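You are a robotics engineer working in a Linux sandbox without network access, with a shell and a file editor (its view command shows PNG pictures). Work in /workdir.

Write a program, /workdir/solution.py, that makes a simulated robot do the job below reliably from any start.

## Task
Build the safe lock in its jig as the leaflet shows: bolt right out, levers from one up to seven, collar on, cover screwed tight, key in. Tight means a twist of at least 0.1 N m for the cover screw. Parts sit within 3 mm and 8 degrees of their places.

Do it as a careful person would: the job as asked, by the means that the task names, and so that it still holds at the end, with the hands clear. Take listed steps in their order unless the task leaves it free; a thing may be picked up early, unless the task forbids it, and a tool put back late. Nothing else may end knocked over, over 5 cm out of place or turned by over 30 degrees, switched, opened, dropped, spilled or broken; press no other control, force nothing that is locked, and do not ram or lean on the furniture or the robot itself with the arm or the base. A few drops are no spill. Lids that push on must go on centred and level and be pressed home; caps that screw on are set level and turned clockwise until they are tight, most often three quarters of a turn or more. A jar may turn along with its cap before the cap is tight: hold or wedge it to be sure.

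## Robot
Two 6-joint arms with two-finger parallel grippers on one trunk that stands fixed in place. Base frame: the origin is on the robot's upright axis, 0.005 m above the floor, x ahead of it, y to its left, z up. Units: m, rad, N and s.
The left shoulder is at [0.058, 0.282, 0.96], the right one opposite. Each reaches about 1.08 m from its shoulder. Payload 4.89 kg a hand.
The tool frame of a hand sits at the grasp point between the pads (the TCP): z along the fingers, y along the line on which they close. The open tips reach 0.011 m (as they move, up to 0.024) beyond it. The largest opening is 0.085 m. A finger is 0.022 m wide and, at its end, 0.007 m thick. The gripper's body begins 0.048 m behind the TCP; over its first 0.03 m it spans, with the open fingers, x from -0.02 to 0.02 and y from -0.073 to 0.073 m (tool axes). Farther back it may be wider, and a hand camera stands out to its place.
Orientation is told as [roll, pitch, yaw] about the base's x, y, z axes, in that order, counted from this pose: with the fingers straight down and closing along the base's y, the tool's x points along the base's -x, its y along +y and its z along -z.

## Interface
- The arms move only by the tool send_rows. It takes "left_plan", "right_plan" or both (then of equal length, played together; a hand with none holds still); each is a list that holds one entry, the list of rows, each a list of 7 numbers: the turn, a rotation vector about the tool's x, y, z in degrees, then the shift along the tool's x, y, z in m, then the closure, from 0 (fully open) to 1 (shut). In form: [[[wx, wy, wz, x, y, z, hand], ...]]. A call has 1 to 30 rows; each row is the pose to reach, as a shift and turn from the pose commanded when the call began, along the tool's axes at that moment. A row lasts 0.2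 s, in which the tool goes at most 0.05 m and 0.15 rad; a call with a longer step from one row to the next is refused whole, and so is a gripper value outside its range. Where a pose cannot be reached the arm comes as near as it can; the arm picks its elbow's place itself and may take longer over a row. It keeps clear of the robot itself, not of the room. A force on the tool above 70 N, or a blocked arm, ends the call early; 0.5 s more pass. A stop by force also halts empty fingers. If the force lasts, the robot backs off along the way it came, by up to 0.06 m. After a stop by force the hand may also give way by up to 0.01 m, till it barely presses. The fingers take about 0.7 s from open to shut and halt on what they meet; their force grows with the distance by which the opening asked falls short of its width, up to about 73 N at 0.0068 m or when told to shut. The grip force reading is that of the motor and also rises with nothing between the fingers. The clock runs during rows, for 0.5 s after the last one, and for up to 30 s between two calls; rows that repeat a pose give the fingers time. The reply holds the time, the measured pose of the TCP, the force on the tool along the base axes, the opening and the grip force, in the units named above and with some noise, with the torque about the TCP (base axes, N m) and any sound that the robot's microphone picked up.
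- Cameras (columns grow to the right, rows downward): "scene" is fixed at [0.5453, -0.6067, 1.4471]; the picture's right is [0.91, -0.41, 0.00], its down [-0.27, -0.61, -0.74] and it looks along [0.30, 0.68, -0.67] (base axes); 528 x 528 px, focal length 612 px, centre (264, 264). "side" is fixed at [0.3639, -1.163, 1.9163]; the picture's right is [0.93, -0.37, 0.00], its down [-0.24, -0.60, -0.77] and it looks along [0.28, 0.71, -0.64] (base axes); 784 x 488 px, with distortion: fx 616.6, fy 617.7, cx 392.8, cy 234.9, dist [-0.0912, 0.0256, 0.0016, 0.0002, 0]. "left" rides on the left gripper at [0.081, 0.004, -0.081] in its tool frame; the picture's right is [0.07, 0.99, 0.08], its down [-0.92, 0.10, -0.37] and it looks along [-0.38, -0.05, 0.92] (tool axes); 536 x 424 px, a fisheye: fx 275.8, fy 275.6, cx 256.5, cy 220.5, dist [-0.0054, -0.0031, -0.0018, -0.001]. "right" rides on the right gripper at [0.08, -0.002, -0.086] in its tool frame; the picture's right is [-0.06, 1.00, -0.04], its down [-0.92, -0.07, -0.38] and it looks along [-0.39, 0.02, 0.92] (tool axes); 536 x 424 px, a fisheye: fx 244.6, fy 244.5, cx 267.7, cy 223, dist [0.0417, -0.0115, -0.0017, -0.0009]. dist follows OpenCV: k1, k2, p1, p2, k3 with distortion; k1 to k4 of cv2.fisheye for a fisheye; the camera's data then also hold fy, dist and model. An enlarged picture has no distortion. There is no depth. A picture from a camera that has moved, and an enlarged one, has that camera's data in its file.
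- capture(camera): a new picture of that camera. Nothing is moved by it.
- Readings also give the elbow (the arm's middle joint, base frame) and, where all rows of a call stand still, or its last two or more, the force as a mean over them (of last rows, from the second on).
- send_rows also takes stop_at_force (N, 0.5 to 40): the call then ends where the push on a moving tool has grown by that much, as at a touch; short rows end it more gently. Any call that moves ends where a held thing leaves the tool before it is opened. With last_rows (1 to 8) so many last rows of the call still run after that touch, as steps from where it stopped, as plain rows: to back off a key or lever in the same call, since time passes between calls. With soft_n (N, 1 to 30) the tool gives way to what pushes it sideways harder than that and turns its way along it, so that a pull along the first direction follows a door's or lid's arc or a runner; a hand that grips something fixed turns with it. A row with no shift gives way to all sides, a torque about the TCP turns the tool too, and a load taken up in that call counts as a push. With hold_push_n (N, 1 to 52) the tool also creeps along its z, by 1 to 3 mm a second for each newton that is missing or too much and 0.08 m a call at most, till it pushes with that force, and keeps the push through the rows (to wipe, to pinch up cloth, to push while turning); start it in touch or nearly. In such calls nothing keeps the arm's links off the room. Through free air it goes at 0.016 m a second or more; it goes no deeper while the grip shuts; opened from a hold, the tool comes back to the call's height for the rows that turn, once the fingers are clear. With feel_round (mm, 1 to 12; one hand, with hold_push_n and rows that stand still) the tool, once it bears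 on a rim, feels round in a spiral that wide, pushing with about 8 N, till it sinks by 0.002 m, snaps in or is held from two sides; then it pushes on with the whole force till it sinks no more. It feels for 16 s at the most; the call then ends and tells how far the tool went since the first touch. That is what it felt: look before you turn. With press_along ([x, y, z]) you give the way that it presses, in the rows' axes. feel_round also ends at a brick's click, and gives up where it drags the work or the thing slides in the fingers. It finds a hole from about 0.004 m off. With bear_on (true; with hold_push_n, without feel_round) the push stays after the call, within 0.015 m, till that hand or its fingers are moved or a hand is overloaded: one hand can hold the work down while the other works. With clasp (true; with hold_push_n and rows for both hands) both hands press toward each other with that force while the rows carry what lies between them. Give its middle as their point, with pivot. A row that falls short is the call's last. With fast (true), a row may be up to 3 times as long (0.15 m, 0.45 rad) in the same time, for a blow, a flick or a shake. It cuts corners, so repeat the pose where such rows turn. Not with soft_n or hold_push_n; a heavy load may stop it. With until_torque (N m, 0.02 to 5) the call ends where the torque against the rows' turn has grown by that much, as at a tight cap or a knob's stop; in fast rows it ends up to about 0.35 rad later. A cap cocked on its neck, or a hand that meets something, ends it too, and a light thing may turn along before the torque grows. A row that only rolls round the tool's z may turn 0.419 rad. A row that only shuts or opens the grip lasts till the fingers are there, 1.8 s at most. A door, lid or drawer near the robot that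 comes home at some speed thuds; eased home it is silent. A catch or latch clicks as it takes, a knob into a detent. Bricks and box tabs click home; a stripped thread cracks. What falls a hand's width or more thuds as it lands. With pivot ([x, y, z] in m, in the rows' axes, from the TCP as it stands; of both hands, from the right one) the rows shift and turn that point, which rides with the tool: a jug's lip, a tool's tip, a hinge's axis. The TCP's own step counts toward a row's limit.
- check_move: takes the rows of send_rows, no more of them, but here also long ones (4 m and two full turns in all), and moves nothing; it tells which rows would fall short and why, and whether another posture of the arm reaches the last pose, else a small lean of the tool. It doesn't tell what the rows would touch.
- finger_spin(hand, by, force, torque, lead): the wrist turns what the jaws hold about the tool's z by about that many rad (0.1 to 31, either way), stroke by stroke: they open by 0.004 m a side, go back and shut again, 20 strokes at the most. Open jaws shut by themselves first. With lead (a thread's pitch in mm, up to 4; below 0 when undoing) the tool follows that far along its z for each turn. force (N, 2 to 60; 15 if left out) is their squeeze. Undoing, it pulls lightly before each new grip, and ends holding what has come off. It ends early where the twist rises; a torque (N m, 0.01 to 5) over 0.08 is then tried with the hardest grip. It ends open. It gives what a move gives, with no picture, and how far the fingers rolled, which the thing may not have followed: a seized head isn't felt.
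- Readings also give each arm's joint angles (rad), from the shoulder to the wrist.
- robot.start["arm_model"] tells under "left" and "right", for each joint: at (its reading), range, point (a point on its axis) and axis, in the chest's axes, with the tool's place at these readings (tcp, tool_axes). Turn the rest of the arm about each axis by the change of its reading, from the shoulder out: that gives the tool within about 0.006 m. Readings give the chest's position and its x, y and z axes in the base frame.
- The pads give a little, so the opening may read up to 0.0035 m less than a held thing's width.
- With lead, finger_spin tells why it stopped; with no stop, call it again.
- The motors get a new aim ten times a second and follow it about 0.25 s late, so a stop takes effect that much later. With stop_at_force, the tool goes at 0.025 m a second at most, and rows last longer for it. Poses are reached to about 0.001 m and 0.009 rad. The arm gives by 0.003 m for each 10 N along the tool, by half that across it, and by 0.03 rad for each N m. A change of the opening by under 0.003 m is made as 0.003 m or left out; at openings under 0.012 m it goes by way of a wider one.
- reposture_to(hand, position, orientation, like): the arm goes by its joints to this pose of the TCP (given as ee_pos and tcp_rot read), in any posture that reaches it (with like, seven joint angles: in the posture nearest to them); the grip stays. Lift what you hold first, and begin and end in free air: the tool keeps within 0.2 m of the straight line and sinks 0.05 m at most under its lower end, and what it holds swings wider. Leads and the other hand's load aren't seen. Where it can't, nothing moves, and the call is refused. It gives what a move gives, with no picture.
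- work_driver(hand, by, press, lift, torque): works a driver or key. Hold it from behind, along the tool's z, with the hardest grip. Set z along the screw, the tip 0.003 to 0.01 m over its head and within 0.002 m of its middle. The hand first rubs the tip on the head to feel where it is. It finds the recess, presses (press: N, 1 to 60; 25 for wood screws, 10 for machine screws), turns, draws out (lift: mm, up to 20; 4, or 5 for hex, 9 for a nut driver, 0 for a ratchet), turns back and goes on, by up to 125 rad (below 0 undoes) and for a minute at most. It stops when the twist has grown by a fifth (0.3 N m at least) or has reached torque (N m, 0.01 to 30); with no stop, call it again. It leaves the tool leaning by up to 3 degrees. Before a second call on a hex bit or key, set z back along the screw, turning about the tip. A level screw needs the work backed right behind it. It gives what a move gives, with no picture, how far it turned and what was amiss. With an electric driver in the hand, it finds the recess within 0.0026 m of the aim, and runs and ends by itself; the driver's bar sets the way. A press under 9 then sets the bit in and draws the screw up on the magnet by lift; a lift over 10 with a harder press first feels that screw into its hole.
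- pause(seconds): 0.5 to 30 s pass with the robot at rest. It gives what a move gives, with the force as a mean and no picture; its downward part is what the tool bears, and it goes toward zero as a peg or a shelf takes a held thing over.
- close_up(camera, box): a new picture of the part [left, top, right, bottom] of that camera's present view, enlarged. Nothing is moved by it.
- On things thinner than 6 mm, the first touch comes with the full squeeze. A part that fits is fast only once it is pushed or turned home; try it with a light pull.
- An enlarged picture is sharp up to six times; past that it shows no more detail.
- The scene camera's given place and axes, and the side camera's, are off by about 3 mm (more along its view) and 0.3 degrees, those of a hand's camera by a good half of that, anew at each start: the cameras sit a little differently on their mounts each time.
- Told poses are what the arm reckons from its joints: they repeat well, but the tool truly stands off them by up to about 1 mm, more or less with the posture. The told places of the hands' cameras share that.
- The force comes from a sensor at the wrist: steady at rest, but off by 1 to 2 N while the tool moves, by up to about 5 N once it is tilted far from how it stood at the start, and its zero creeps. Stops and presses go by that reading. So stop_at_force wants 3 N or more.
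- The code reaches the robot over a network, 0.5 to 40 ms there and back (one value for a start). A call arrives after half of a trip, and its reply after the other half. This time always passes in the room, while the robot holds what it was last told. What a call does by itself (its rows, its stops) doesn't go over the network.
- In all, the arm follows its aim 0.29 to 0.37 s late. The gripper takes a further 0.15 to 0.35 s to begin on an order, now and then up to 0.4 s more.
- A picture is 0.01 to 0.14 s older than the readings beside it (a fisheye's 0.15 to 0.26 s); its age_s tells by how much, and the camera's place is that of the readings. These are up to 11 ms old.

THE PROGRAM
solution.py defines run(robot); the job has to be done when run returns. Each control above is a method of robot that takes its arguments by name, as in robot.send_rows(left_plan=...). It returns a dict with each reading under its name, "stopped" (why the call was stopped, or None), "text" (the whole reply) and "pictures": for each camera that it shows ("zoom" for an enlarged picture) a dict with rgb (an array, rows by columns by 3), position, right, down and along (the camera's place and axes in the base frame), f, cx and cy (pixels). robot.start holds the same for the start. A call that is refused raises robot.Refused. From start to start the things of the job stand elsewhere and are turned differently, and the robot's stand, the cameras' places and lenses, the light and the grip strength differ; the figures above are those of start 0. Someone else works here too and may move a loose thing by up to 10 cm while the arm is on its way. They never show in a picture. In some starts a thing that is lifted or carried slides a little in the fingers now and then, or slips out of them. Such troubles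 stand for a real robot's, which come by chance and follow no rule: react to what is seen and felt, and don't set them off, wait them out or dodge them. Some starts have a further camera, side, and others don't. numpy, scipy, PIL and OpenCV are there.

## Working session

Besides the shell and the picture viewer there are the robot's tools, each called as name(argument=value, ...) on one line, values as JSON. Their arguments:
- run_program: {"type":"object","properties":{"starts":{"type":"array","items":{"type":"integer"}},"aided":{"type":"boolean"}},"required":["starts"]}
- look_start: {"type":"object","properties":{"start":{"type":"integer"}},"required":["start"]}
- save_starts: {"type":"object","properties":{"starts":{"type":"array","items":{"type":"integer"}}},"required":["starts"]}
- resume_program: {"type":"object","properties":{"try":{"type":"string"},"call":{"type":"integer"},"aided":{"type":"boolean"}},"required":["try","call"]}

Start 0 reads:
clock: 0.0
left_ee_pos: [0.5319, 0.2786, 1.0956]
left_tcp_rot: [-0.002, 0.0, 0.0]
left_contact_force: [0.0, 0.0, 0.0]
left_torque: [0.0, 0.0, 0.0]
left_gripper_width: 0.0851
left_grip_force: 0.0
left_joint angles: [0.016, -0.035, 0.0, 1.726, 1.691, 1.569, 0.016]
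left_elbow: [0.0453, 0.413, 1.385]
right_ee_pos: [0.5328, -0.1726, 1.0193]
right_tcp_rot: [0.002, 0.004, 0.0]
right_contact_force: [0.0, 0.0, 0.0]
right_torque: [0.0, 0.0, 0.0]
right_gripper_width: 0.0851
right_grip_force: 0.0
right_joint angles: [0.227, 0.105, 0.0, 1.78, 1.883, 1.569, 0.227]
right_elbow: [0.1019, -0.403, 1.3831]
chest position: [0.0001, 0.0001, 0.9599]
chest axes: [[1.0, 0.0, 0.0], [0.0, 1.0, 0.0], [0.0, 0.0, 1.0]]
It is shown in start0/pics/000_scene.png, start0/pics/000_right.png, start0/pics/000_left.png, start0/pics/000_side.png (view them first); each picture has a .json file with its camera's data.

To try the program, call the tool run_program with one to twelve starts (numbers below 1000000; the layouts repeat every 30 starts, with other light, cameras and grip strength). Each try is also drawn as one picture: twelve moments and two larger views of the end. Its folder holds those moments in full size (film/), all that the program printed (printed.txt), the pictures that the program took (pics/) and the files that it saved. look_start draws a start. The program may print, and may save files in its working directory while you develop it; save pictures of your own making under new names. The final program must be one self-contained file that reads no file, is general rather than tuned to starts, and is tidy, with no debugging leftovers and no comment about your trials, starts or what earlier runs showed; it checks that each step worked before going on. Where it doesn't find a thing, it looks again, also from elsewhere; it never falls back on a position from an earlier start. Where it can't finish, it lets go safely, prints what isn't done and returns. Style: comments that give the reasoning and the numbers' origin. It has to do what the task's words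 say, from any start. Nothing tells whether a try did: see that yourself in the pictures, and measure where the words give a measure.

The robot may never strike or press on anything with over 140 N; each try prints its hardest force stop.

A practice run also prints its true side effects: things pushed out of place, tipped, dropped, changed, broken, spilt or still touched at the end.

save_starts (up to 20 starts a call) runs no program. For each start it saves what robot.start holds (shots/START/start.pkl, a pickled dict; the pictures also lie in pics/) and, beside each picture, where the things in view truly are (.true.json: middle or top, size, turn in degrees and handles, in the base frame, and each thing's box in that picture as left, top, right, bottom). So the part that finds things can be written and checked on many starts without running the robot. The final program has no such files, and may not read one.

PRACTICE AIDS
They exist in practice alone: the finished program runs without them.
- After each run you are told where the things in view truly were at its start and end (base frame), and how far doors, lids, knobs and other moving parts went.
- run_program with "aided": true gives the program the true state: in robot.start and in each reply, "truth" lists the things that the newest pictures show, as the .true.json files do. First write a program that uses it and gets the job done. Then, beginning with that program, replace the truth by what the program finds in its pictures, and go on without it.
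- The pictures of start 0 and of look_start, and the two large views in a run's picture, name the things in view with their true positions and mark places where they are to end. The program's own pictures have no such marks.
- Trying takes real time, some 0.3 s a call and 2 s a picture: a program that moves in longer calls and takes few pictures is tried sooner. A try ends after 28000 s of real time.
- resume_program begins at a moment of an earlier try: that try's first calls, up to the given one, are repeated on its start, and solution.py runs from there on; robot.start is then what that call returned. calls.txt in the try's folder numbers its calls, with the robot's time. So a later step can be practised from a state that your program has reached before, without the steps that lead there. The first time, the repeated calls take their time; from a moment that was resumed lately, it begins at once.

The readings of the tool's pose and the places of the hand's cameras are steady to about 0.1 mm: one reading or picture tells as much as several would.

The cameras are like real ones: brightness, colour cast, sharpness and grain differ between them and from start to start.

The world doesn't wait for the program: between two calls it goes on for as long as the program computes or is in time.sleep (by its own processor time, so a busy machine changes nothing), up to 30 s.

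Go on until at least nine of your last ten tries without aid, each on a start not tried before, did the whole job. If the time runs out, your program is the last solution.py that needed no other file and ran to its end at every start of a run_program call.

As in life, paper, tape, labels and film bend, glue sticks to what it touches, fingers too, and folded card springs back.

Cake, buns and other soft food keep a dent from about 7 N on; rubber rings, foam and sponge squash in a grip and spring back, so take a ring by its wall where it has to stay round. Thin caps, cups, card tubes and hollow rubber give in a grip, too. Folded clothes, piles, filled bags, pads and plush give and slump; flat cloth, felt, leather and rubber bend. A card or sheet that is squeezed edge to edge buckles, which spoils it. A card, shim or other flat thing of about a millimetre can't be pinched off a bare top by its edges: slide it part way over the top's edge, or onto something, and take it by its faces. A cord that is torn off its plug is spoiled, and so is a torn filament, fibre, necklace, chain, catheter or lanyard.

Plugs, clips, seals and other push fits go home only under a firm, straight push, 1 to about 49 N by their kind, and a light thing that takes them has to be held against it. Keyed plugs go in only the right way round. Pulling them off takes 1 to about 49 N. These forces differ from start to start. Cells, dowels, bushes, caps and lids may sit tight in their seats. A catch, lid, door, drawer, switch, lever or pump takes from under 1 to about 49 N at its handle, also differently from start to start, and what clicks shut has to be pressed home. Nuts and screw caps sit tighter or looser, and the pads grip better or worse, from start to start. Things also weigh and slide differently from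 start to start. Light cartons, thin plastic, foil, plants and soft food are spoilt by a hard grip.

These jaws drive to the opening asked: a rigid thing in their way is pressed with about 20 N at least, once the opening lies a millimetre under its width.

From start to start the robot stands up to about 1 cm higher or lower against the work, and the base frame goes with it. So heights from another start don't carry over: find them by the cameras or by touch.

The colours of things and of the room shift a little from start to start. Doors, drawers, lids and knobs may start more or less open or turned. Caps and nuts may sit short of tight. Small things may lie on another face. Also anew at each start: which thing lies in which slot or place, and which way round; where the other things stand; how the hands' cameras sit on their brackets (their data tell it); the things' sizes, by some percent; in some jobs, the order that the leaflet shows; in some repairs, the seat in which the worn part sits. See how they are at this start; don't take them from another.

```bash
cd /workdir; ls -laR . | head -50; for f in start0/pics/*.json; do echo $f; cat $f; echo; done
```

```text
.:
total 16
drwxr-xr-x  4 agent agent 4096 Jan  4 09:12 .
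drwxr-xr-x 22 root  root  4096 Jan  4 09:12 ..
drwxr-xr-x  2 agent agent 4096 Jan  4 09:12 pics
drwxr-xr-x  3 agent agent 4096 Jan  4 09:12 start0

./pics:
total 8
drwxr-xr-x 2 agent agent 4096 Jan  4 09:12 .
drwxr-xr-x 4 agent agent 4096 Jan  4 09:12 ..

./start0:
total 12
drwxr-xr-x 3 agent agent 4096 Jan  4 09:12 .
drwxr-xr-x 4 agent agent 4096 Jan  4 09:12 ..
drwxr-xr-x 2 agent agent 4096 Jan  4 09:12 pics

./start0/pics:
total 1788
drwxr-xr-x 2 agent agent   4096 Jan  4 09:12 .
drwxr-xr-x 3 agent agent   4096 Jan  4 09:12 ..
-rw-r--r-- 1 agent agent    278 Jan  1  1970 000_left.json
-rw-r--r-- 1 agent agent 356515 Jan  1  1970 000_left.png
-rw-r--r-- 1 agent agent    273 Jan  1  1970 000_right.json
-rw-r--r-- 1 agent agent 351999 Jan  1  1970 000_right.png
-rw-r--r-- 1 agent agent    198 Jan  1  1970 000_scene.json
-rw-r--r-- 1 agent agent 490984 Jan  1  1970 000_scene.png
-rw-r--r-- 1 agent agent    276 Jan  1  1970 000_side.json
-rw-r--r-- 1 agent agent 601216 Jan  1  1970 000_side.png
start0/pics/000_left.json
{"position": [0.4516, 0.2824, 1.1776], "right": [-0.0707, 0.9942, -0.0801], "down": [0.9222, 0.0958, 0.3748], "along": [0.3803, -0.0473, -0.9237], "f": 275.8, "cx": 256.5, "cy": 220.5, "fy": 275.6, "dist": [-0.0054, -0.0031, -0.0018, -0.001], "model": "fisheye", "age_s": 0.179}
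start0/pics/000_right.json
{"position": [0.4531, -0.1752, 1.1053], "right": [0.0612, 0.997, 0.0472], "down": [0.9207, -0.0747, 0.383], "along": [0.3853, 0.02, -0.9225], "f": 244.6, "cx": 267.7, "cy": 223.0, "fy": 244.5, "dist": [0.0417, -0.0115, -0.0017, -0.0009], "model": "fisheye", "age_s": 0.187}
start0/pics/000_scene.json
{"position": [0.5453, -0.6067, 1.4471], "right": [0.9128, -0.4085, 0.0], "down": [-0.2743, -0.6129, -0.741], "along": [0.3027, 0.6764, -0.6715], "f": 611.5, "cx": 264.0, "cy": 264.0, "age_s": 0.054}
start0/pics/000_side.json
{"position": [0.3639, -1.163, 1.9163], "right": [0.9292, -0.3696, 0.0], "down": [-0.2376, -0.5972, -0.7661], "along": [0.2832, 0.7118, -0.6428], "f": 616.6, "cx": 392.8, "cy": 234.9, "fy": 617.7, "dist": [-0.0912, 0.0256, 0.0016, 0.0002, 0], "model": "radial", "age_s": 0.041}
```

View /workdir/start0/pics/000_scene.png

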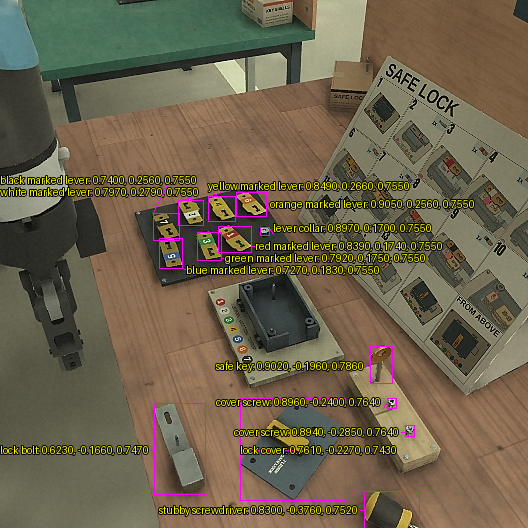

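View /workdir/start0/pics/000_right.png

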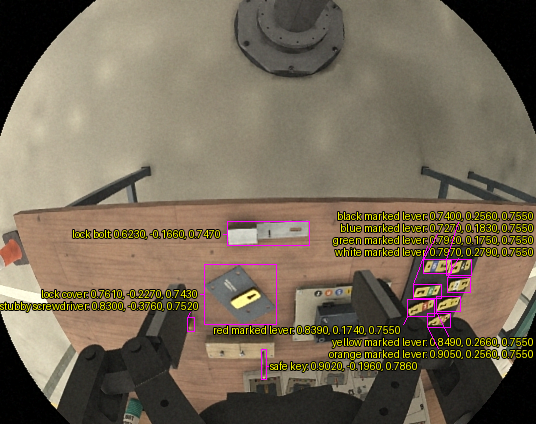

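View /workdir/start0/pics/000_left.png

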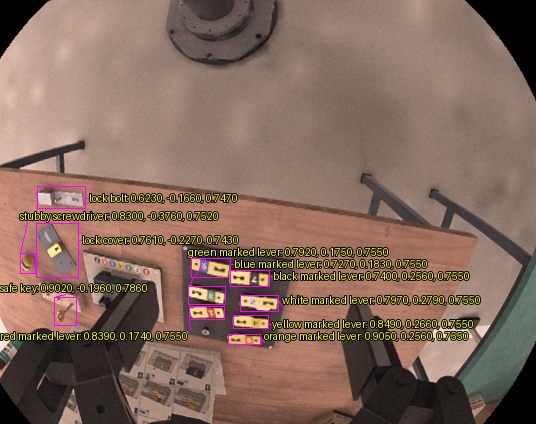

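View /workdir/start0/pics/000_side.png

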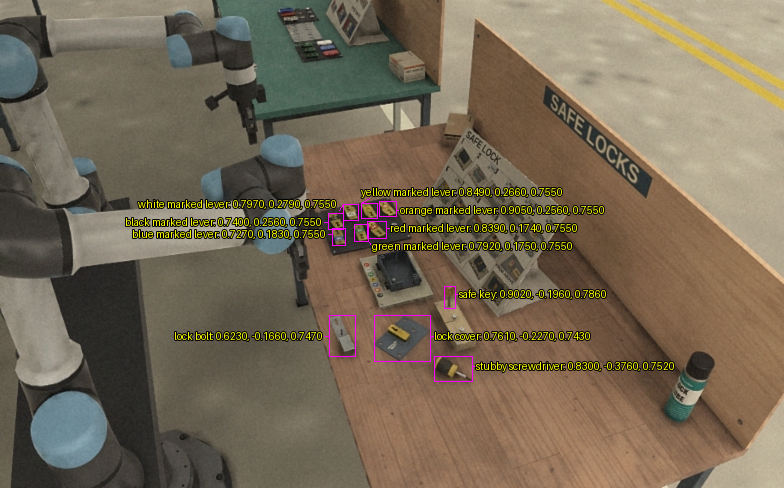

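save_starts(starts=[0,1,2,3,4,5,6,7,8,9])

```text
shots/0: start.pkl, pics/000_scene.true.json, pics/000_right.true.json, pics/000_left.true.json, pics/000_side.true.json
shots/1: start.pkl, pics/000_scene.true.json, pics/000_right.true.json, pics/000_left.true.json, pics/000_side.true.json
shots/2: start.pkl, pics/000_scene.true.json, pics/000_right.true.json, pics/000_left.true.json, pics/000_side.true.json
shots/3: start.pkl, pics/000_scene.true.json, pics/000_right.true.json, pics/000_left.true.json, pics/000_side.true.json
shots/4: start.pkl, pics/000_scene.true.json, pics/000_right.true.json, pics/000_left.true.json, pics/000_side.true.json
shots/5: start.pkl, pics/000_scene.true.json, pics/000_right.true.json, pics/000_left.true.json, pics/000_side.true.json
shots/6: start.pkl, pics/000_scene.true.json, pics/000_right.true.json, pics/000_left.true.json, pics/000_side.true.json
shots/7: start.pkl, pics/000_scene.true.json, pics/000_right.true.json, pics/000_left.true.json, pics/000_side.true.json
shots/8: start.pkl, pics/000_scene.true.json, pics/000_right.true.json, pics/000_left.true.json, pics/000_side.true.json
shots/9: start.pkl, pics/000_scene.true.json, pics/000_right.true.json, pics/000_left.true.json, pics/000_side.true.json
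```

```bash
cd /workdir; ls -R shots | head -40; cat shots/0/pics/*scene*.true.json; nproc; free -g; python3 -c "import cv2,scipy,numpy,sys;print(cv2.__version__,scipy.__version__,numpy.__version__,sys.version)"; pip list 2>/dev/null
```

```text
shots:
0
1
2
3
4
5
6
7
8
9

shots/0:
pics
start.pkl

shots/0/pics:
000_left.json
000_left.png
000_left.true.json
000_right.json
000_right.png
000_right.true.json
000_scene.json
000_scene.png
000_scene.true.json
000_side.json
000_side.png
000_side.true.json

shots/1:
pics
start.pkl

shots/1/pics:
000_left.json
000_left.png
000_left.true.json
000_right.json
000_right.png
{"time_s": 0.0, "things": [{"name": "red marked lever", "centre": [0.839, 0.174, 0.755], "size": [0.071, 0.029, 0.002], "yaw": -79.0, "tilt": 0, "foot_top_z": [0.753, 0.756], "box": [218, 226, 251, 252]}, {"name": "white marked lever", "centre": [0.797, 0.279, 0.755], "size": [0.071, 0.032, 0.002], "yaw": 90.0, "tilt": 0, "foot_top_z": [0.753, 0.756], "box": [178, 200, 203, 225]}, {"name": "green marked lever", "centre": [0.792, 0.175, 0.755], "size": [0.071, 0.026, 0.002], "yaw": -96.0, "tilt": 0, "foot_top_z": [0.753, 0.756], "box": [197, 232, 221, 260]}, {"name": "yellow marked lever", "centre": [0.849, 0.266, 0.755], "size": [0.071, 0.03, 0.002], "yaw": -88.0, "tilt": 0, "foot_top_z": [0.753, 0.756], "box": [208, 196, 235, 221]}, {"name": "blue marked lever", "centre": [0.727, 0.183, 0.755], "size": [0.071, 0.027, 0.002], "yaw": 84.0, "tilt": 0, "foot_top_z": [0.753, 0.756], "box": [159, 238, 182, 268]}, {"name": "orange marked lever", "centre": [0.905, 0.256, 0.755], "size": [0.071, 0.031, 0.002], "yaw": -82.0, "tilt": 0, "foot_top_z": [0.753, 0.756], "box": [236, 192, 266, 216]}, {"name": "black marked lever", "centre": [0.74, 0.256, 0.755], "size": [0.071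, 0.028, 0.002], "yaw": -88.0, "tilt": 0, "foot_top_z": [0.753, 0.756], "box": [153, 213, 179, 240]}, {"name": "lever collar", "centre": [0.897, 0.17, 0.755], "size": [0.016, 0.016, 0.004], "yaw": -93.0, "tilt": 0, "foot_top_z": [0.753, 0.757], "box": [260, 227, 269, 235]}, {"name": "lock bolt", "centre": [0.623, -0.166, 0.747], "size": [0.132, 0.028, 0.024], "yaw": -91.0, "tilt": 0, "foot_top_z": [0.735, 0.76], "box": [154, 403, 205, 494]}, {"name": "lock cover", "centre": [0.761, -0.227, 0.743], "size": [0.124, 0.083, 0.015], "yaw": -150.0, "tilt": 0, "foot_top_z": [0.735, 0.75], "box": [240, 398, 345, 500]}, {"name": "safe key", "centre": [0.902, -0.196, 0.786], "size": [0.007, 0.03, 0.09], "yaw": -93.0, "tilt": 2, "foot_top_z": [0.741, 0.832], "box": [370, 346, 392, 383]}, {"name": "cover screw", "centre": [0.896, -0.24, 0.764], "size": [0.011, 0.011, 0.018], "yaw": -93.0, "tilt": 0, "foot_top_z": [0.755, 0.773], "box": [387, 398, 396, 408]}, {"name": "cover screw", "centre": [0.894, -0.285, 0.764], "size": [0.011, 0.011, 0.018], "yaw": -93.0, "tilt": 0, "foot_top_z": [0.755, 0.773], "box": [405, 425, 414, 436]}, {"name": "stubby screwdriver", "centre": [0.83, -0.376, 0.752], "size": [0.094, 0.036, 0.033], "yaw": -51.0, "tilt": 0, "foot_top_z": [0.735, 0.768], "handles": [[0.814, -0.356, 0.751]], "box": [364, 491, 419, 528]}]}2
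               total        used        free      shared  buff/cache   available
Mem:               3           0           3           0           0           3
Swap:              0           0           0
4.12.0 1.16.1 2.3.5 3.13.15 (main, Aug  5 2026, 12:25:43) [GCC 15.3.0]
```

```bash
cd /workdir; cat > mont.py <<'E'
import sys,cv2,numpy as np
def mont(files,out,cols=3,scale=1.0):
    ims=[cv2.imread(f) if isinstance(f,str) else f for f in files]
    ims=[cv2.resize(i,None,fx=scale,fy=scale,interpolation=cv2.INTER_AREA if scale<1 else cv2.INTER_CUBIC) for i in ims]
    ims=[cv2.cvtColor(i,cv2.COLOR_GRAY2BGR) if i.ndim==2 else i for i in ims]
    h=max(i.shape[0] for i in ims);w=max(i.shape[1] for i in ims)
    rows=(len(ims)+cols-1)//cols
    M=np.zeros((rows*h,cols*w,3),np.uint8)
    for k,i in enumerate(ims):
        M[k//cols*h:k//cols*h+i.shape[0],k%cols*w:k%cols*w+i.shape[1]]=i
    cv2.imwrite(out,M)
if __name__=='__main__':
    mont(sys.argv[4:],sys.argv[1],int(sys.argv[2]),float(sys.argv[3]))
E
mkdir -p v; python3 mont.py v/m.png 3 1 shots/{1,2,3,4,5,6,7,8,9}/pics/000_scene.png
python3 - <<'E'
import pickle,json
d=pickle.load(open('shots/0/start.pkl','rb'))
for k,v in d.items():
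    if k!='pictures': print(k,repr(v))
print({k:{a:(b if a!='rgb' else b.shape) for a,b in v.items()} for k,v in d['pictures'].items()})
import glob
for s in range(10):
    T={}
    for f in glob.glob(f'shots/{s}/pics/*.true.json'):
        for t in json.load(open(f))['things']:
            T[t['name']+str(t['centre'])]=t
    print(s)
    for k in sorted(T):
        t=T[k];print('  ',t['name'],t['centre'],t['size'],t['yaw'],t['tilt'],t['foot_top_z'])
    if s>=2:break
E
```

```text
stopped None
text 'clock: 0.0\nleft_ee_pos: [0.5319, 0.2786, 1.0956]\nleft_tcp_rot: [-0.002, 0.0, 0.0]\nleft_contact_force: [0.0, 0.0, 0.0]\nleft_torque: [0.0, 0.0, 0.0]\nleft_gripper_width: 0.0851\nleft_grip_force: 0.0\nleft_joint angles: [0.016, -0.035, 0.0, 1.726, 1.691, 1.569, 0.016]\nleft_elbow: [0.0453, 0.413, 1.385]\nright_ee_pos: [0.5328, -0.1726, 1.0193]\nright_tcp_rot: [0.002, 0.004, 0.0]\nright_contact_force: [0.0, 0.0, 0.0]\nright_torque: [0.0, 0.0, 0.0]\nright_gripper_width: 0.0851\nright_grip_force: 0.0\nright_joint angles: [0.227, 0.105, 0.0, 1.78, 1.883, 1.569, 0.227]\nright_elbow: [0.1019, -0.403, 1.3831]\nchest position: [0.0001, 0.0001, 0.9599]\nchest axes: [[1.0, 0.0, 0.0], [0.0, 1.0, 0.0], [0.0, 0.0, 1.0]]'
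clock 0.0
left_ee_pos [0.5319, 0.2786, 1.0956]
left_tcp_rot [-0.002, 0.0, 0.0]
left_contact_force [0.0, 0.0, 0.0]
left_torque [0.0, 0.0, 0.0]
left_gripper_width 0.0851
left_grip_force 0.0
left_joint angles [0.016, -0.035, 0.0, 1.726, 1.691, 1.569, 0.016]
left_elbow [0.0453, 0.413, 1.385]
right_ee_pos [0.5328, -0.1726, 1.0193]
right_tcp_rot [0.002, 0.004, 0.0]
right_contact_force [0.0, 0.0, 0.0]
right_torque [0.0, 0.0, 0.0]
right_gripper_width 0.0851
right_grip_force 0.0
right_joint angles [0.227, 0.105, 0.0, 1.78, 1.883, 1.569, 0.227]
right_elbow [0.1019, -0.403, 1.3831]
chest position [0.0001, 0.0001, 0.9599]
chest axes [[1.0, 0.0, 0.0], [0.0, 1.0, 0.0], [0.0, 0.0, 1.0]]
arm_model {'left': {'at': [0.01518, -0.03526, 0.0, 1.72648, 1.6907, 1.56957, 0.01484], 'range': [[-2.96706, 2.96706], [-1.65806, 1.95477], [0.0, 0.0], [0.03491, 2.86234], [-1.15192, 4.76475], [-2.96706, 2.96706], [-3.05433, 3.05433]], 'point': [[0.06, 0.42, 0.0], [0.0579, 0.282, 0.0], [0.0579, 0.282, 0.0], [0.0449, 0.4132, 0.4247], [0.434, 0.4073, 0.3777], [0.4321, 0.2803, 0.3777], [0.532, 0.2787, 0.2776]], 'axis': [[0.0, 0.0, -1.0], [0.0153, 0.9999, 0.0], [0.0, 0.0, 0.0], [0.0153, 0.9999, 0.0], [-0.0153, -0.9999, 0.0], [0.9999, -0.0153, -0.0005], [0.0005, 0.0013, 1.0]], 'slides': [False, False, False, False, False, False, False], 'tcp': [0.532, 0.2785, 0.1356], 'tool_axes': [[-1.0, 0.0004, 0.0005], [0.0004, 1.0, -0.0013], [-0.0005, -0.0013, -1.0]]}, 'right': {'at': [0.22724, 0.1042, 0.0, 1.78093, 1.88269, 1.56853, 0.22637], 'range': [[-2.96706, 2.96706], [-1.65806, 1.95477], [0.0, 0.0], [0.03491, 2.86234], [-1.15192, 4.76475], [-2.96706, 2.96706], [-3.05433, 3.05433]], 'point': [[0.06, -0.42, 0.0], [0.0289, -0.2855, 0.0], [0.0289, -0.2855, 0.0], [0.1015, -0.4032, 0.4227], [0.4647, -0.3193, 0.3015], [0.4361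, -0.1955, 0.3015], [0.5333, -0.1728, 0.2012]], 'axis': [[0.0, 0.0, 1.0], [-0.2252, 0.9743, 0.0], [0.0, 0.0, 0.0], [-0.2252, 0.9743, 0.0], [0.2252, -0.9743, 0.0], [-0.9743, -0.2252, 0.0024], [-0.0029, 0.0017, -1.0]], 'slides': [False, False, False, False, False, False, False], 'tcp': [0.5329, -0.1726, 0.0592], 'tool_axes': [[-1.0, -0.0008, 0.0029], [-0.0008, 1.0, 0.0017], [-0.0029, 0.0017, -1.0]]}}
{'scene': {'position': array([ 0.5453, -0.6067,  1.4471]), 'right': array([ 0.9128, -0.4085,  0.    ]), 'down': array([-0.2743, -0.6129, -0.741 ]), 'along': array([ 0.3027,  0.6764, -0.6715]), 'f': 611.5, 'cx': 264.0, 'cy': 264.0, 'age_s': 0.054, 'rgb': (528, 528, 3)}, 'right': {'position': array([ 0.4531, -0.1752,  1.1053]), 'right': array([0.0612, 0.997 , 0.0472]), 'down': array([ 0.9207, -0.0747,  0.383 ]), 'along': array([ 0.3853,  0.02  , -0.9225]), 'f': 244.6, 'cx': 267.7, 'cy': 223.0, 'fy': 244.5, 'dist': array([ 0.0417, -0.0115, -0.0017, -0.0009]), 'model': 'fisheye', 'age_s': 0.187, 'rgb': (424, 536, 3)}, 'left': {'position': array([0.4516, 0.2824, 1.1776]), 'right': array([-0.0707,  0.9942, -0.0801]), 'down': array([0.9222, 0.0958, 0.3748]), 'along': array([ 0.3803, -0.0473, -0.9237]), 'f': 275.8, 'cx': 256.5, 'cy': 220.5, 'fy': 275.6, 'dist': array([-0.0054, -0.0031, -0.0018, -0.001 ]), 'model': 'fisheye', 'age_s': 0.179, 'rgb': (424, 536, 3)}, 'side': {'position': array([ 0.3639, -1.163 ,  1.9163]), 'right': array([ 0.9292, -0.3696,  0.    ]), 'down': array([-0.2376, -0.5972, -0.7661]), 'along': array([ 0.2832,  0.7118, -0.6428]), 'f': 616.6, 'cx': 392.8, 'cy': 234.9, 'fy': 617.7, 'dist': array([-0.0912,  0.0256,  0.0016,  0.0002,  0.    ]), 'model': 'radial', 'age_s': 0.041, 'rgb': (488, 784, 3)}}
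0
   black marked lever [0.74, 0.256, 0.755] [0.071, 0.028, 0.002] -88.0 0 [0.753, 0.756]
   blue marked lever [0.727, 0.183, 0.755] [0.071, 0.027, 0.002] 84.0 0 [0.753, 0.756]
   cover screw [0.894, -0.285, 0.764] [0.011, 0.011, 0.018] -93.0 0 [0.755, 0.773]
   cover screw [0.896, -0.24, 0.764] [0.011, 0.011, 0.018] -93.0 0 [0.755, 0.773]
   green marked lever [0.792, 0.175, 0.755] [0.071, 0.026, 0.002] -96.0 0 [0.753, 0.756]
   lever collar [0.897, 0.17, 0.755] [0.016, 0.016, 0.004] -93.0 0 [0.753, 0.757]
   lock bolt [0.623, -0.166, 0.747] [0.132, 0.028, 0.024] -91.0 0 [0.735, 0.76]
   lock cover [0.761, -0.227, 0.743] [0.124, 0.083, 0.015] -150.0 0 [0.735, 0.75]
   orange marked lever [0.905, 0.256, 0.755] [0.071, 0.031, 0.002] -82.0 0 [0.753, 0.756]
   red marked lever [0.839, 0.174, 0.755] [0.071, 0.029, 0.002] -79.0 0 [0.753, 0.756]
   safe key [0.902, -0.196, 0.786] [0.007, 0.03, 0.09] -93.0 2 [0.741, 0.832]
   stubby screwdriver [0.83, -0.376, 0.752] [0.094, 0.036, 0.033] -51.0 0 [0.735, 0.768]
   white marked lever [0.797, 0.279, 0.755] [0.071, 0.032, 0.002] 90.0 0 [0.753, 0.756]
   yellow marked lever [0.849, 0.266, 0.755] [0.071, 0.03, 0.002] -88.0 0 [0.753, 0.756]
1
   black marked lever [0.758, 0.141, 0.754] [0.069, 0.027, 0.002] -85.0 0 [0.753, 0.755]
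   blue marked lever [0.924, 0.201, 0.753] [0.069, 0.026, 0.002] -99.0 14 [0.743, 0.762]
   cover screw [0.904, -0.317, 0.762] [0.01, 0.01, 0.017] -95.0 0 [0.754, 0.771]
   cover screw [0.907, -0.274, 0.762] [0.01, 0.01, 0.017] -95.0 0 [0.754, 0.771]
   green marked lever [0.874, 0.225, 0.754] [0.069, 0.025, 0.002] -96.0 0 [0.753, 0.755]
   lever collar [0.921, 0.137, 0.755] [0.015, 0.015, 0.004] -95.0 0 [0.753, 0.757]
   lock bolt [0.641, -0.224, 0.746] [0.127, 0.027, 0.023] -103.0 0 [0.735, 0.758]
   lock cover [0.752, -0.252, 0.742] [0.119, 0.08, 0.014] 79.0 0 [0.735, 0.749]
   orange marked lever [0.813, 0.231, 0.754] [0.069, 0.03, 0.002] -97.0 0 [0.753, 0.755]
   red marked lever [0.861, 0.138, 0.754] [0.069, 0.028, 0.002] -95.0 0 [0.753, 0.755]
   safe key [0.916, -0.231, 0.784] [0.007, 0.029, 0.087] -95.0 0 [0.741, 0.827]
   white marked lever [0.804, 0.142, 0.754] [0.069, 0.03, 0.002] -97.0 0 [0.753, 0.755]
   yellow marked lever [0.761, 0.238, 0.754] [0.069, 0.029, 0.002] -99.0 0 [0.753, 0.755]
2
   black marked lever [0.718, 0.324, 0.751] [0.069, 0.027, 0.002] -85.0 0 [0.75, 0.753]
   blue marked lever [0.878, 0.438, 0.751] [0.069, 0.026, 0.002] -86.0 0 [0.75, 0.753]
   cover screw [0.941, -0.069, 0.76] [0.01, 0.01, 0.017] -85.0 0 [0.751, 0.769]
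   cover screw [0.944, -0.112, 0.76] [0.01, 0.01, 0.017] -85.0 0 [0.751, 0.769]
   green marked lever [0.765, 0.424, 0.751] [0.069, 0.025, 0.002] -91.0 0 [0.75, 0.753]
   lever collar [0.886, 0.338, 0.752] [0.015, 0.015, 0.004] -85.0 0 [0.75, 0.754]
   lock bolt [0.725, -0.045, 0.744] [0.128, 0.027, 0.024] -68.0 0 [0.732, 0.756]
   lock cover [0.847, -0.086, 0.739] [0.12, 0.081, 0.014] 96.0 0 [0.732, 0.747]
   orange marked lever [0.823, 0.334, 0.751] [0.069, 0.03, 0.002] -82.0 0 [0.75, 0.753]
   red marked lever [0.774, 0.35, 0.751] [0.069, 0.028, 0.002] -98.0 0 [0.75, 0.753]
   safe key [0.941, -0.026, 0.782] [0.007, 0.029, 0.088] -85.0 2 [0.738, 0.826]
   white marked lever [0.819, 0.433, 0.751] [0.069, 0.031, 0.002] -85.0 0 [0.75, 0.753]
   yellow marked lever [0.715, 0.416, 0.751] [0.069, 0.029, 0.002] -80.0 0 [0.75, 0.753]
```

View /workdir/v/m.png

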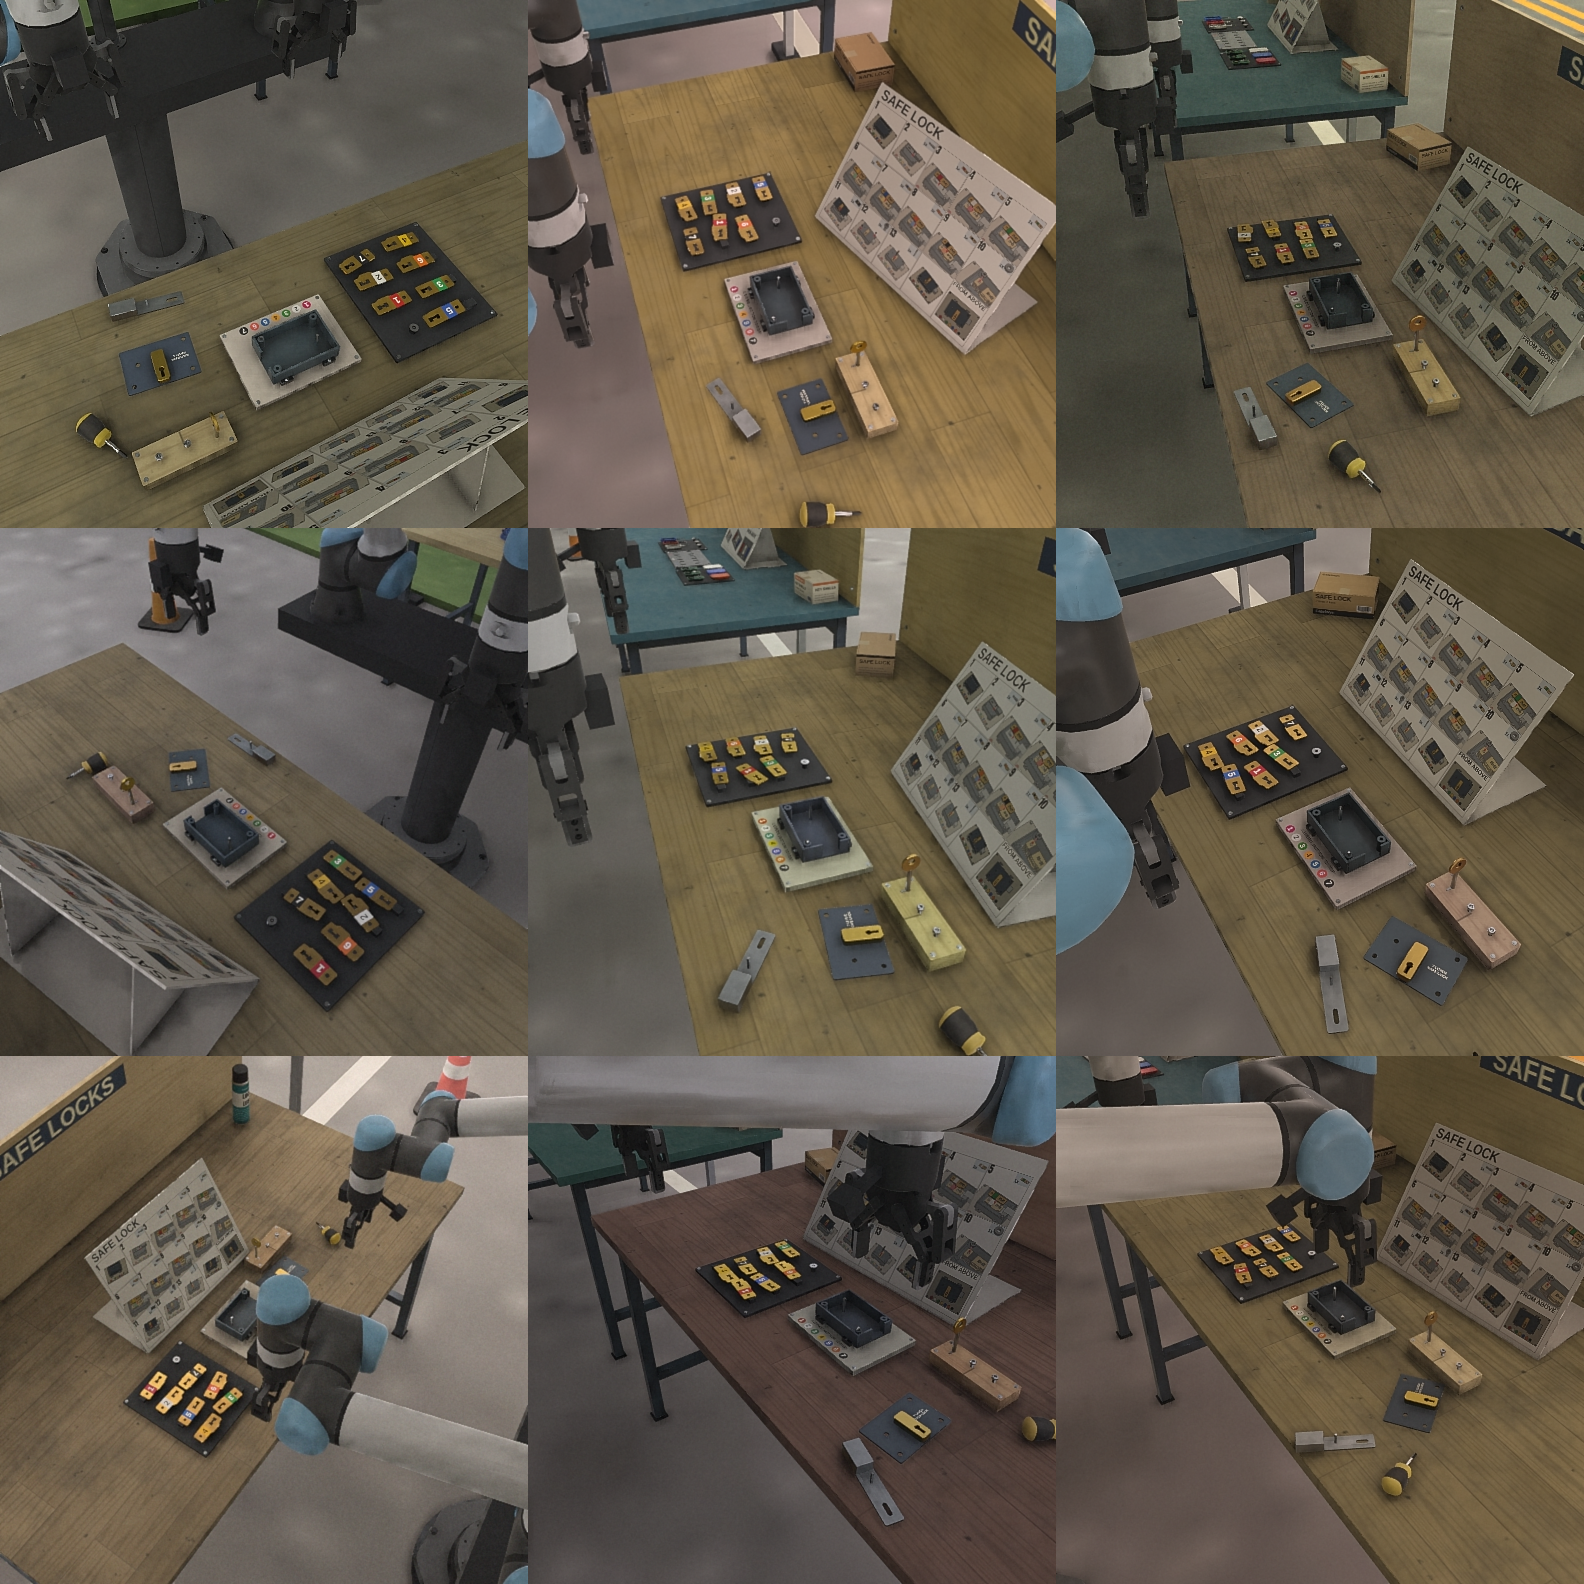

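```bash
cd /workdir; mkdir -p src; cat > src/x_base.py <<'E'
import numpy as np, cv2, pickle
from scipy.spatial.transform import Rotation as Rot
R0=np.diag([-1.,1.,-1.])
def rpy2R(r): return Rot.from_euler('xyz',r).as_matrix()@R0
def R2rpy(R): return Rot.from_matrix(R@R0).as_euler('xyz')
class Arm:
    def __init__(s,robot,name):
        s.r=robot;s.n=name;s.upd(robot.start);s.p=s.mp.copy();s.R=s.mR.copy();s.g=float(np.clip(1-s.w/0.085,0,1))
    def upd(s,o):
        s.o=o;s.mp=np.array(o[s.n+'_ee_pos']);s.mR=rpy2R(o[s.n+'_tcp_rot']);s.w=o[s.n+'_gripper_width'];s.F=np.array(o[s.n+'_contact_force'])
    def go(s,p=None,R=None,g=None,v=0.045,w=0.14,hold=0,**kw):
        p=s.p if p is None else np.array(p,float);R=s.R if R is None else R
        if g is not None:s.g=g
        while True:
            d=s.R.T@(p-s.p);rv=Rot.from_matrix(s.R.T@R).as_rotvec()
            n=max(1,int(np.ceil(max(np.linalg.norm(d)/v,np.linalg.norm(rv)/w))))
            m=min(n,30-hold)
            rows=[list(np.degrees(rv*k/n))+list(d*k/n)+[s.g] for k in range(1,m+1)]
            if m==n: rows+=[rows[-1]]*hold
            o=s.r.send_rows(**{s.n+'_plan':[[list(map(float,x)) for x in rows]]},**kw);s.upd(o)
            if o['stopped']:
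                print('STOP',o['stopped']);s.p=s.mp.copy();s.R=s.mR.copy();return o
            s.p=s.p+s.R@d*m/n;s.R=s.R@Rot.from_rotvec(rv*m/n).as_matrix()
            if m==n:return o
E
cat > src/x1.py <<'E'
def run(robot):
    L=Arm(robot,'left');Rr=Arm(robot,'right')
    print([a for a in dir(robot) if not a.startswith('_')])
    o=robot.close_up(camera='scene',box=[290,40,528,278]); print(o['text']); print({k:{a:(b if a!='rgb' else b.shape) for a,b in v.items()} for k,v in o['pictures'].items()})
    o=Rr.go([0.80,0.0,0.95],rpy2R([0,-0.7,0]))
    print(o['text'],o.keys(),o['pictures'].keys())
    o=robot.capture(camera='right');print(o['text'])
    o=robot.close_up(camera='right',box=[100,60,436,400]);print(o['text']);print({k:{a:(b if a!='rgb' else b.shape) for a,b in v.items()} for k,v in o['pictures'].items()})
    for (x,y) in [(0.80,0.0),(0.88,-0.24),(0.76,-0.227),(0.623,-0.166),(0.83,-0.376)]:
        o=Rr.go([x+0.06,y,0.90],rpy2R([0,0.2,0]))
        print(Rr.p,Rr.mp)
        o=robot.capture(camera='right')
    o=L.go([0.87,0.22,0.90],rpy2R([0,0.2,0]))
    o=robot.capture(camera='left')
E
cat src/x_base.py src/x1.py > solution.py
```

```text
(no output)
```

run_program(starts=[0], aided=true)

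```text
start 0: the program ran to its end; ended at 14 s after 16 calls; force stops 0; side effects: none; picture: runs/002_start0/film.png
truly, at the start (base frame, m): red marked lever middle [0.839, 0.174, 0.755], turned -79.0 degrees; white marked lever middle [0.797, 0.279, 0.755], turned 90.0 degrees; green marked lever middle [0.792, 0.175, 0.755], turned -96.0 degrees; yellow marked lever middle [0.849, 0.266, 0.755], turned -88.0 degrees; blue marked lever middle [0.727, 0.183, 0.755], turned 84.0 degrees; orange marked lever middle [0.905, 0.256, 0.755], turned -82.0 degrees; black marked lever middle [0.74, 0.256, 0.755], turned -88.0 degrees; lever collar middle [0.897, 0.17, 0.755], turned -93.0 degrees; lock bolt middle [0.623, -0.166, 0.747], turned -91.0 degrees; lock cover middle [0.761, -0.227, 0.743], turned -150.0 degrees; safe key middle [0.902, -0.196, 0.786], turned -93.0 degrees; cover screw middle [0.896, -0.24, 0.764], turned -93.0 degrees; cover screw middle [0.894, -0.285, 0.764], turned -93.0 degrees; stubby screwdriver middle [0.83, -0.376, 0.752], turned -51.0 degrees
truly, at the end (base frame, m): red marked lever middle [0.839, 0.174, 0.755], turned -79.0 degrees; white marked lever middle [0.797, 0.279, 0.755], turned 90.0 degrees; green marked lever middle [0.792, 0.175, 0.755], turned -96.0 degrees; yellow marked lever middle [0.849, 0.266, 0.755], turned -88.0 degrees; blue marked lever middle [0.727, 0.183, 0.755], turned 84.0 degrees; orange marked lever middle [0.905, 0.256, 0.755], turned -82.0 degrees; black marked lever middle [0.74, 0.256, 0.755], turned -88.0 degrees; lever collar middle [0.897, 0.17, 0.755], turned -93.0 degrees; lock bolt middle [0.623, -0.166, 0.747], turned -91.0 degrees; lock cover middle [0.761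, -0.227, 0.743], turned -150.0 degrees; safe key middle [0.902, -0.196, 0.786], turned -93.0 degrees; cover screw middle [0.896, -0.24, 0.764], turned -93.0 degrees; cover screw middle [0.894, -0.285, 0.764], turned -93.0 degrees; stubby screwdriver middle [0.83, -0.376, 0.752], turned -51.0 degrees; leaflet middle [1.099, -0.021, 0.878], turned -85.0 degrees
['Refused', 'start']
2.22 times; it has an f, cx and cy of its own
{'zoom': {'position': array([ 0.5453, -0.6067,  1.4471]), 'right': array([ 0.9128, -0.4085,  0.    ]), 'down': array([-0.2743, -0.6129, -0.741 ]), 'along': array([ 0.3027,  0.6764, -0.6715]), 'f': 1356.7, 'cx': -57.7, 'cy': 496.9, 'age_s': 0.047, 'rgb': (528, 528, 3)}}
clock: 2.4
left_ee_pos: [0.532, 0.2786, 1.0955]
left_tcp_rot: [-0.002, 0.0, 0.0]
left_contact_force: [-0.5, 0.1, 0.4]
left_torque: [-0.01, -0.06, 0.02]
left_gripper_width: 0.0851
left_grip_force: 0.2
left_joint angles: [0.016, -0.035, 0.0, 1.726, 1.691, 1.569, 0.016]
left_elbow: [0.0453, 0.413, 1.385]
right_ee_pos: [0.7996, 0.0006, 0.9497]
right_tcp_rot: [0.0, -0.696, 0.005]
right_contact_force: [0.8, 0.1, -0.5]
right_torque: [0.01, 0.07, -0.03]
right_gripper_width: 0.0851
right_grip_force: 0.0
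right_joint angles: [0.436, 0.745, 0.0, 1.351, 2.747, 1.843, 0.339]
right_elbow: [0.3191, -0.292, 1.2719]
right joints allow a turn about the tool's z of: [2.618, -3.316]
chest position: [0.0002, 0.0002, 0.9599]
chest axes: [[1.0, 0.0001, -0.0001], [-0.0001, 1.0, 0.0], [0.0001, 0.0, 1.0]] dict_keys(['stopped', 'text', 'clock', 'left_ee_pos', 'left_tcp_rot', 'left_contact_force', 'left_torque', 'left_gripper_width', 'left_grip_force', 'left_joint angles', 'left_elbow', 'right_ee_pos', 'right_tcp_rot', 'right_contact_force', 'right_torque', 'right_gripper_width', 'right_grip_force', 'right_joint angles', 'right_elbow', "right joints allow a turn about the tool's z of", 'chest position', 'chest axes', 'truth', 'pictures']) dict_keys([])
taken
1.09 times; it has an f, cx and cy of its own
{'zoom': {'position': array([ 0.6834, -0.0022,  0.9642]), 'right': array([0.0144, 0.9972, 0.0739]), 'down': array([ 0.4575, -0.0724,  0.8862]), 'along': array([ 0.889 ,  0.021 , -0.4573]), 'f': 265.9, 'cx': 267.1, 'cy': 251.4, 'age_s': 0.177, 'rgb': (536, 536, 3)}}
[8.60000000e-01 9.81644858e-21 9.00000000e-01] [ 8.487e-01 -4.000e-04  9.080e-01]
[ 0.94 -0.24  0.9 ] [ 0.9279 -0.2408  0.9198]
[ 0.82  -0.227  0.9  ] [ 0.809  -0.2275  0.9018]
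[ 0.683 -0.166  0.9  ] [ 0.6736 -0.1665  0.8807]
[ 0.89  -0.376  0.9  ] [ 0.8786 -0.3767  0.9119]
```

```bash
cd /workdir; ls -R runs/002_start0; cat runs/002_start0/calls.txt | cut -c1-400; for f in runs/002_start0/pics/*right.json; do cat $f; echo; done
```

```text
runs/002_start0:
calls.txt
film
film.png
pics
printed.txt
solution.py

runs/002_start0/film:
00_0s.png
01_0s.png
02_7s.png
03_7s.png
04_7s.png
05_7s.png
06_12s.png
07_12s.png
08_12s.png
09_12s.png
10_14s.png
11_14s.png

runs/002_start0/pics:
000_left.json
000_left.png
000_right.json
000_right.png
000_scene.json
000_scene.png
000_side.json
000_side.png
001_zoom.json
001_zoom.png
003_right.json
003_right.png
004_zoom.json
004_zoom.png
006_right.json
006_right.png
009_right.json
009_right.png
011_right.json
011_right.png
013_right.json
013_right.png
016_right.json
016_right.png
018_left.json
018_left.png
1 0.1 s close_up
2 2.4 s send_rows
3 2.4 s capture
4 2.4 s close_up
5 4.6 s send_rows
6 4.6 s capture
7 6.5 s send_rows
8 6.5 s capture
9 7.9 s send_rows
10 8.0 s capture
11 9.5 s send_rows
12 9.5 s capture
13 11.6 s send_rows
14 11.6 s capture
15 14.2 s send_rows
16 14.2 s capture
{"position": [0.4531, -0.1752, 1.1053], "right": [0.0612, 0.997, 0.0472], "down": [0.9207, -0.0747, 0.383], "along": [0.3853, 0.02, -0.9225], "f": 244.6, "cx": 267.7, "cy": 223.0, "fy": 244.5, "dist": [0.0417, -0.0115, -0.0017, -0.0009], "model": "fisheye", "age_s": 0.187}
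{"position": [0.6834, -0.0022, 0.9642], "right": [0.0145, 0.9972, 0.0738], "down": [0.4578, -0.0723, 0.8861], "along": [0.8889, 0.021, -0.4575], "f": 244.6, "cx": 267.7, "cy": 223.0, "fy": 244.5, "dist": [0.0417, -0.0115, -0.0017, -0.0009], "model": "fisheye", "age_s": 0.157}
{"position": [0.7728, -0.003, 0.9973], "right": [0.0615, 0.9971, 0.0437], "down": [0.9365, -0.0728, 0.343], "along": [0.3452, 0.0198, -0.9383], "f": 244.6, "cx": 267.7, "cy": 223.0, "fy": 244.5, "dist": [0.0417, -0.0115, -0.0017, -0.0009], "model": "fisheye", "age_s": 0.183}
{"position": [0.852, -0.2437, 1.0092], "right": [0.061, 0.997, 0.0461], "down": [0.9364, -0.0732, 0.3433], "along": [0.3457, 0.0222, -0.938], "f": 244.6, "cx": 267.7, "cy": 223.0, "fy": 244.5, "dist": [0.0417, -0.0115, -0.0017, -0.0009], "model": "fisheye", "age_s": 0.158}
{"position": [0.733, -0.2303, 0.9911], "right": [0.0616, 0.9971, 0.0443], "down": [0.9354, -0.0732, 0.3459], "along": [0.3481, 0.0202, -0.9373], "f": 244.6, "cx": 267.7, "cy": 223.0, "fy": 244.5, "dist": [0.0417, -0.0115, -0.0017, -0.0009], "model": "fisheye", "age_s": 0.18}
{"position": [0.5977, -0.169, 0.9699], "right": [0.0614, 0.9971, 0.0432], "down": [0.9356, -0.0726, 0.3456], "along": [0.3477, 0.0192, -0.9374], "f": 244.6, "cx": 267.7, "cy": 223.0, "fy": 244.5, "dist": [0.0417, -0.0115, -0.0017, -0.0009], "model": "fisheye", "age_s": 0.155}
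{"position": [0.8029, -0.3796, 1.0012], "right": [0.0611, 0.997, 0.0456], "down": [0.9371, -0.073, 0.3415], "along": [0.3438, 0.0219, -0.9387], "f": 244.6, "cx": 267.7, "cy": 223.0, "fy": 244.5, "dist": [0.0417, -0.0115, -0.0017, -0.0009], "model": "fisheye", "age_s": 0.164}
```

View /workdir/runs/002_start0/film.png

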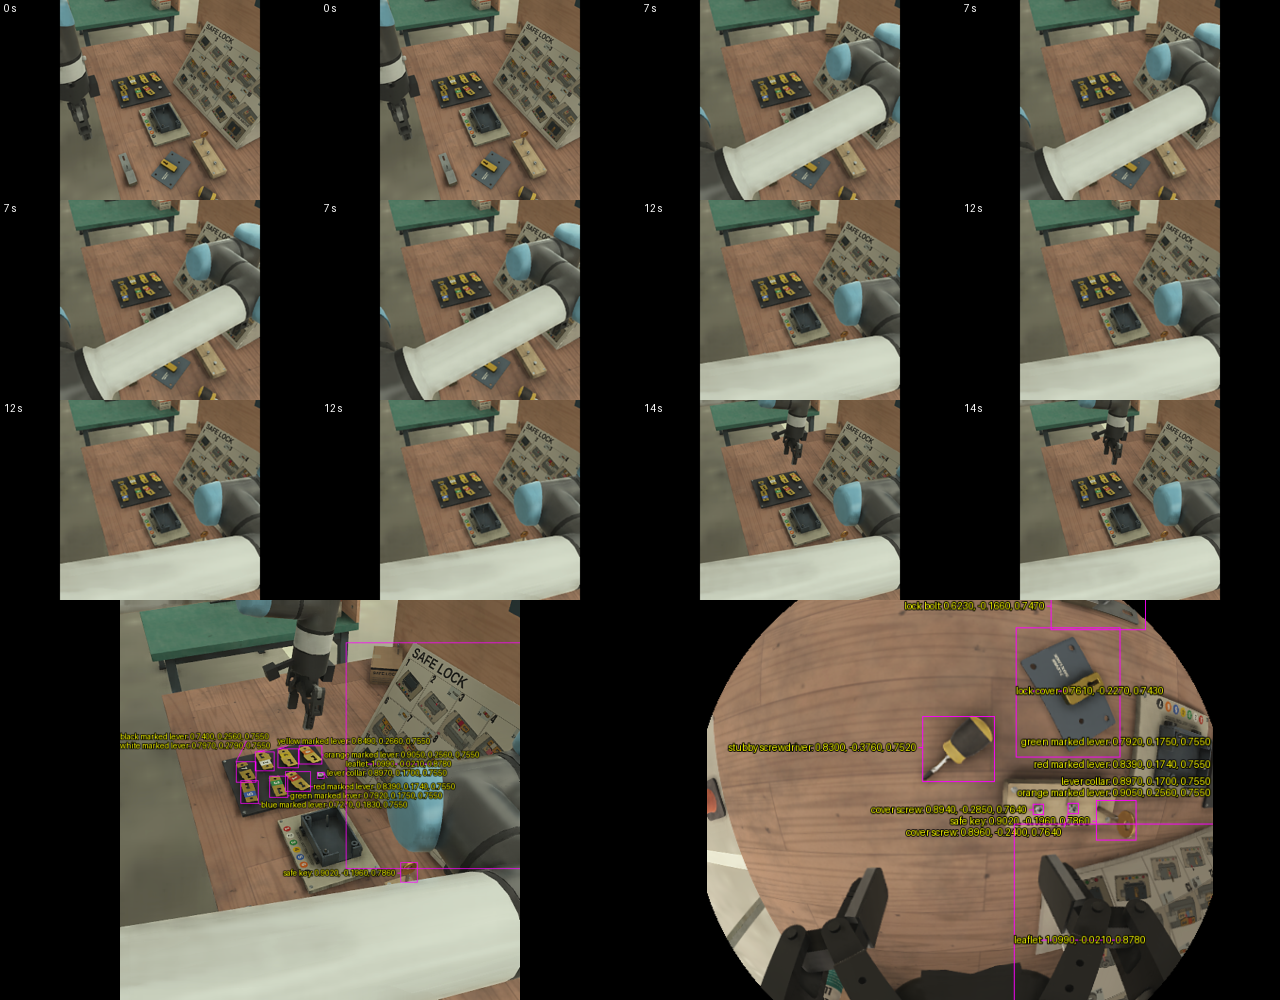

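```bash
cd /workdir; python3 mont.py v/m.png 3 1 runs/002_start0/pics/{001_zoom,003_right,004_zoom,006_right,009_right,011_right,013_right,016_right,018_left}.png
```

```text
(no output)
```

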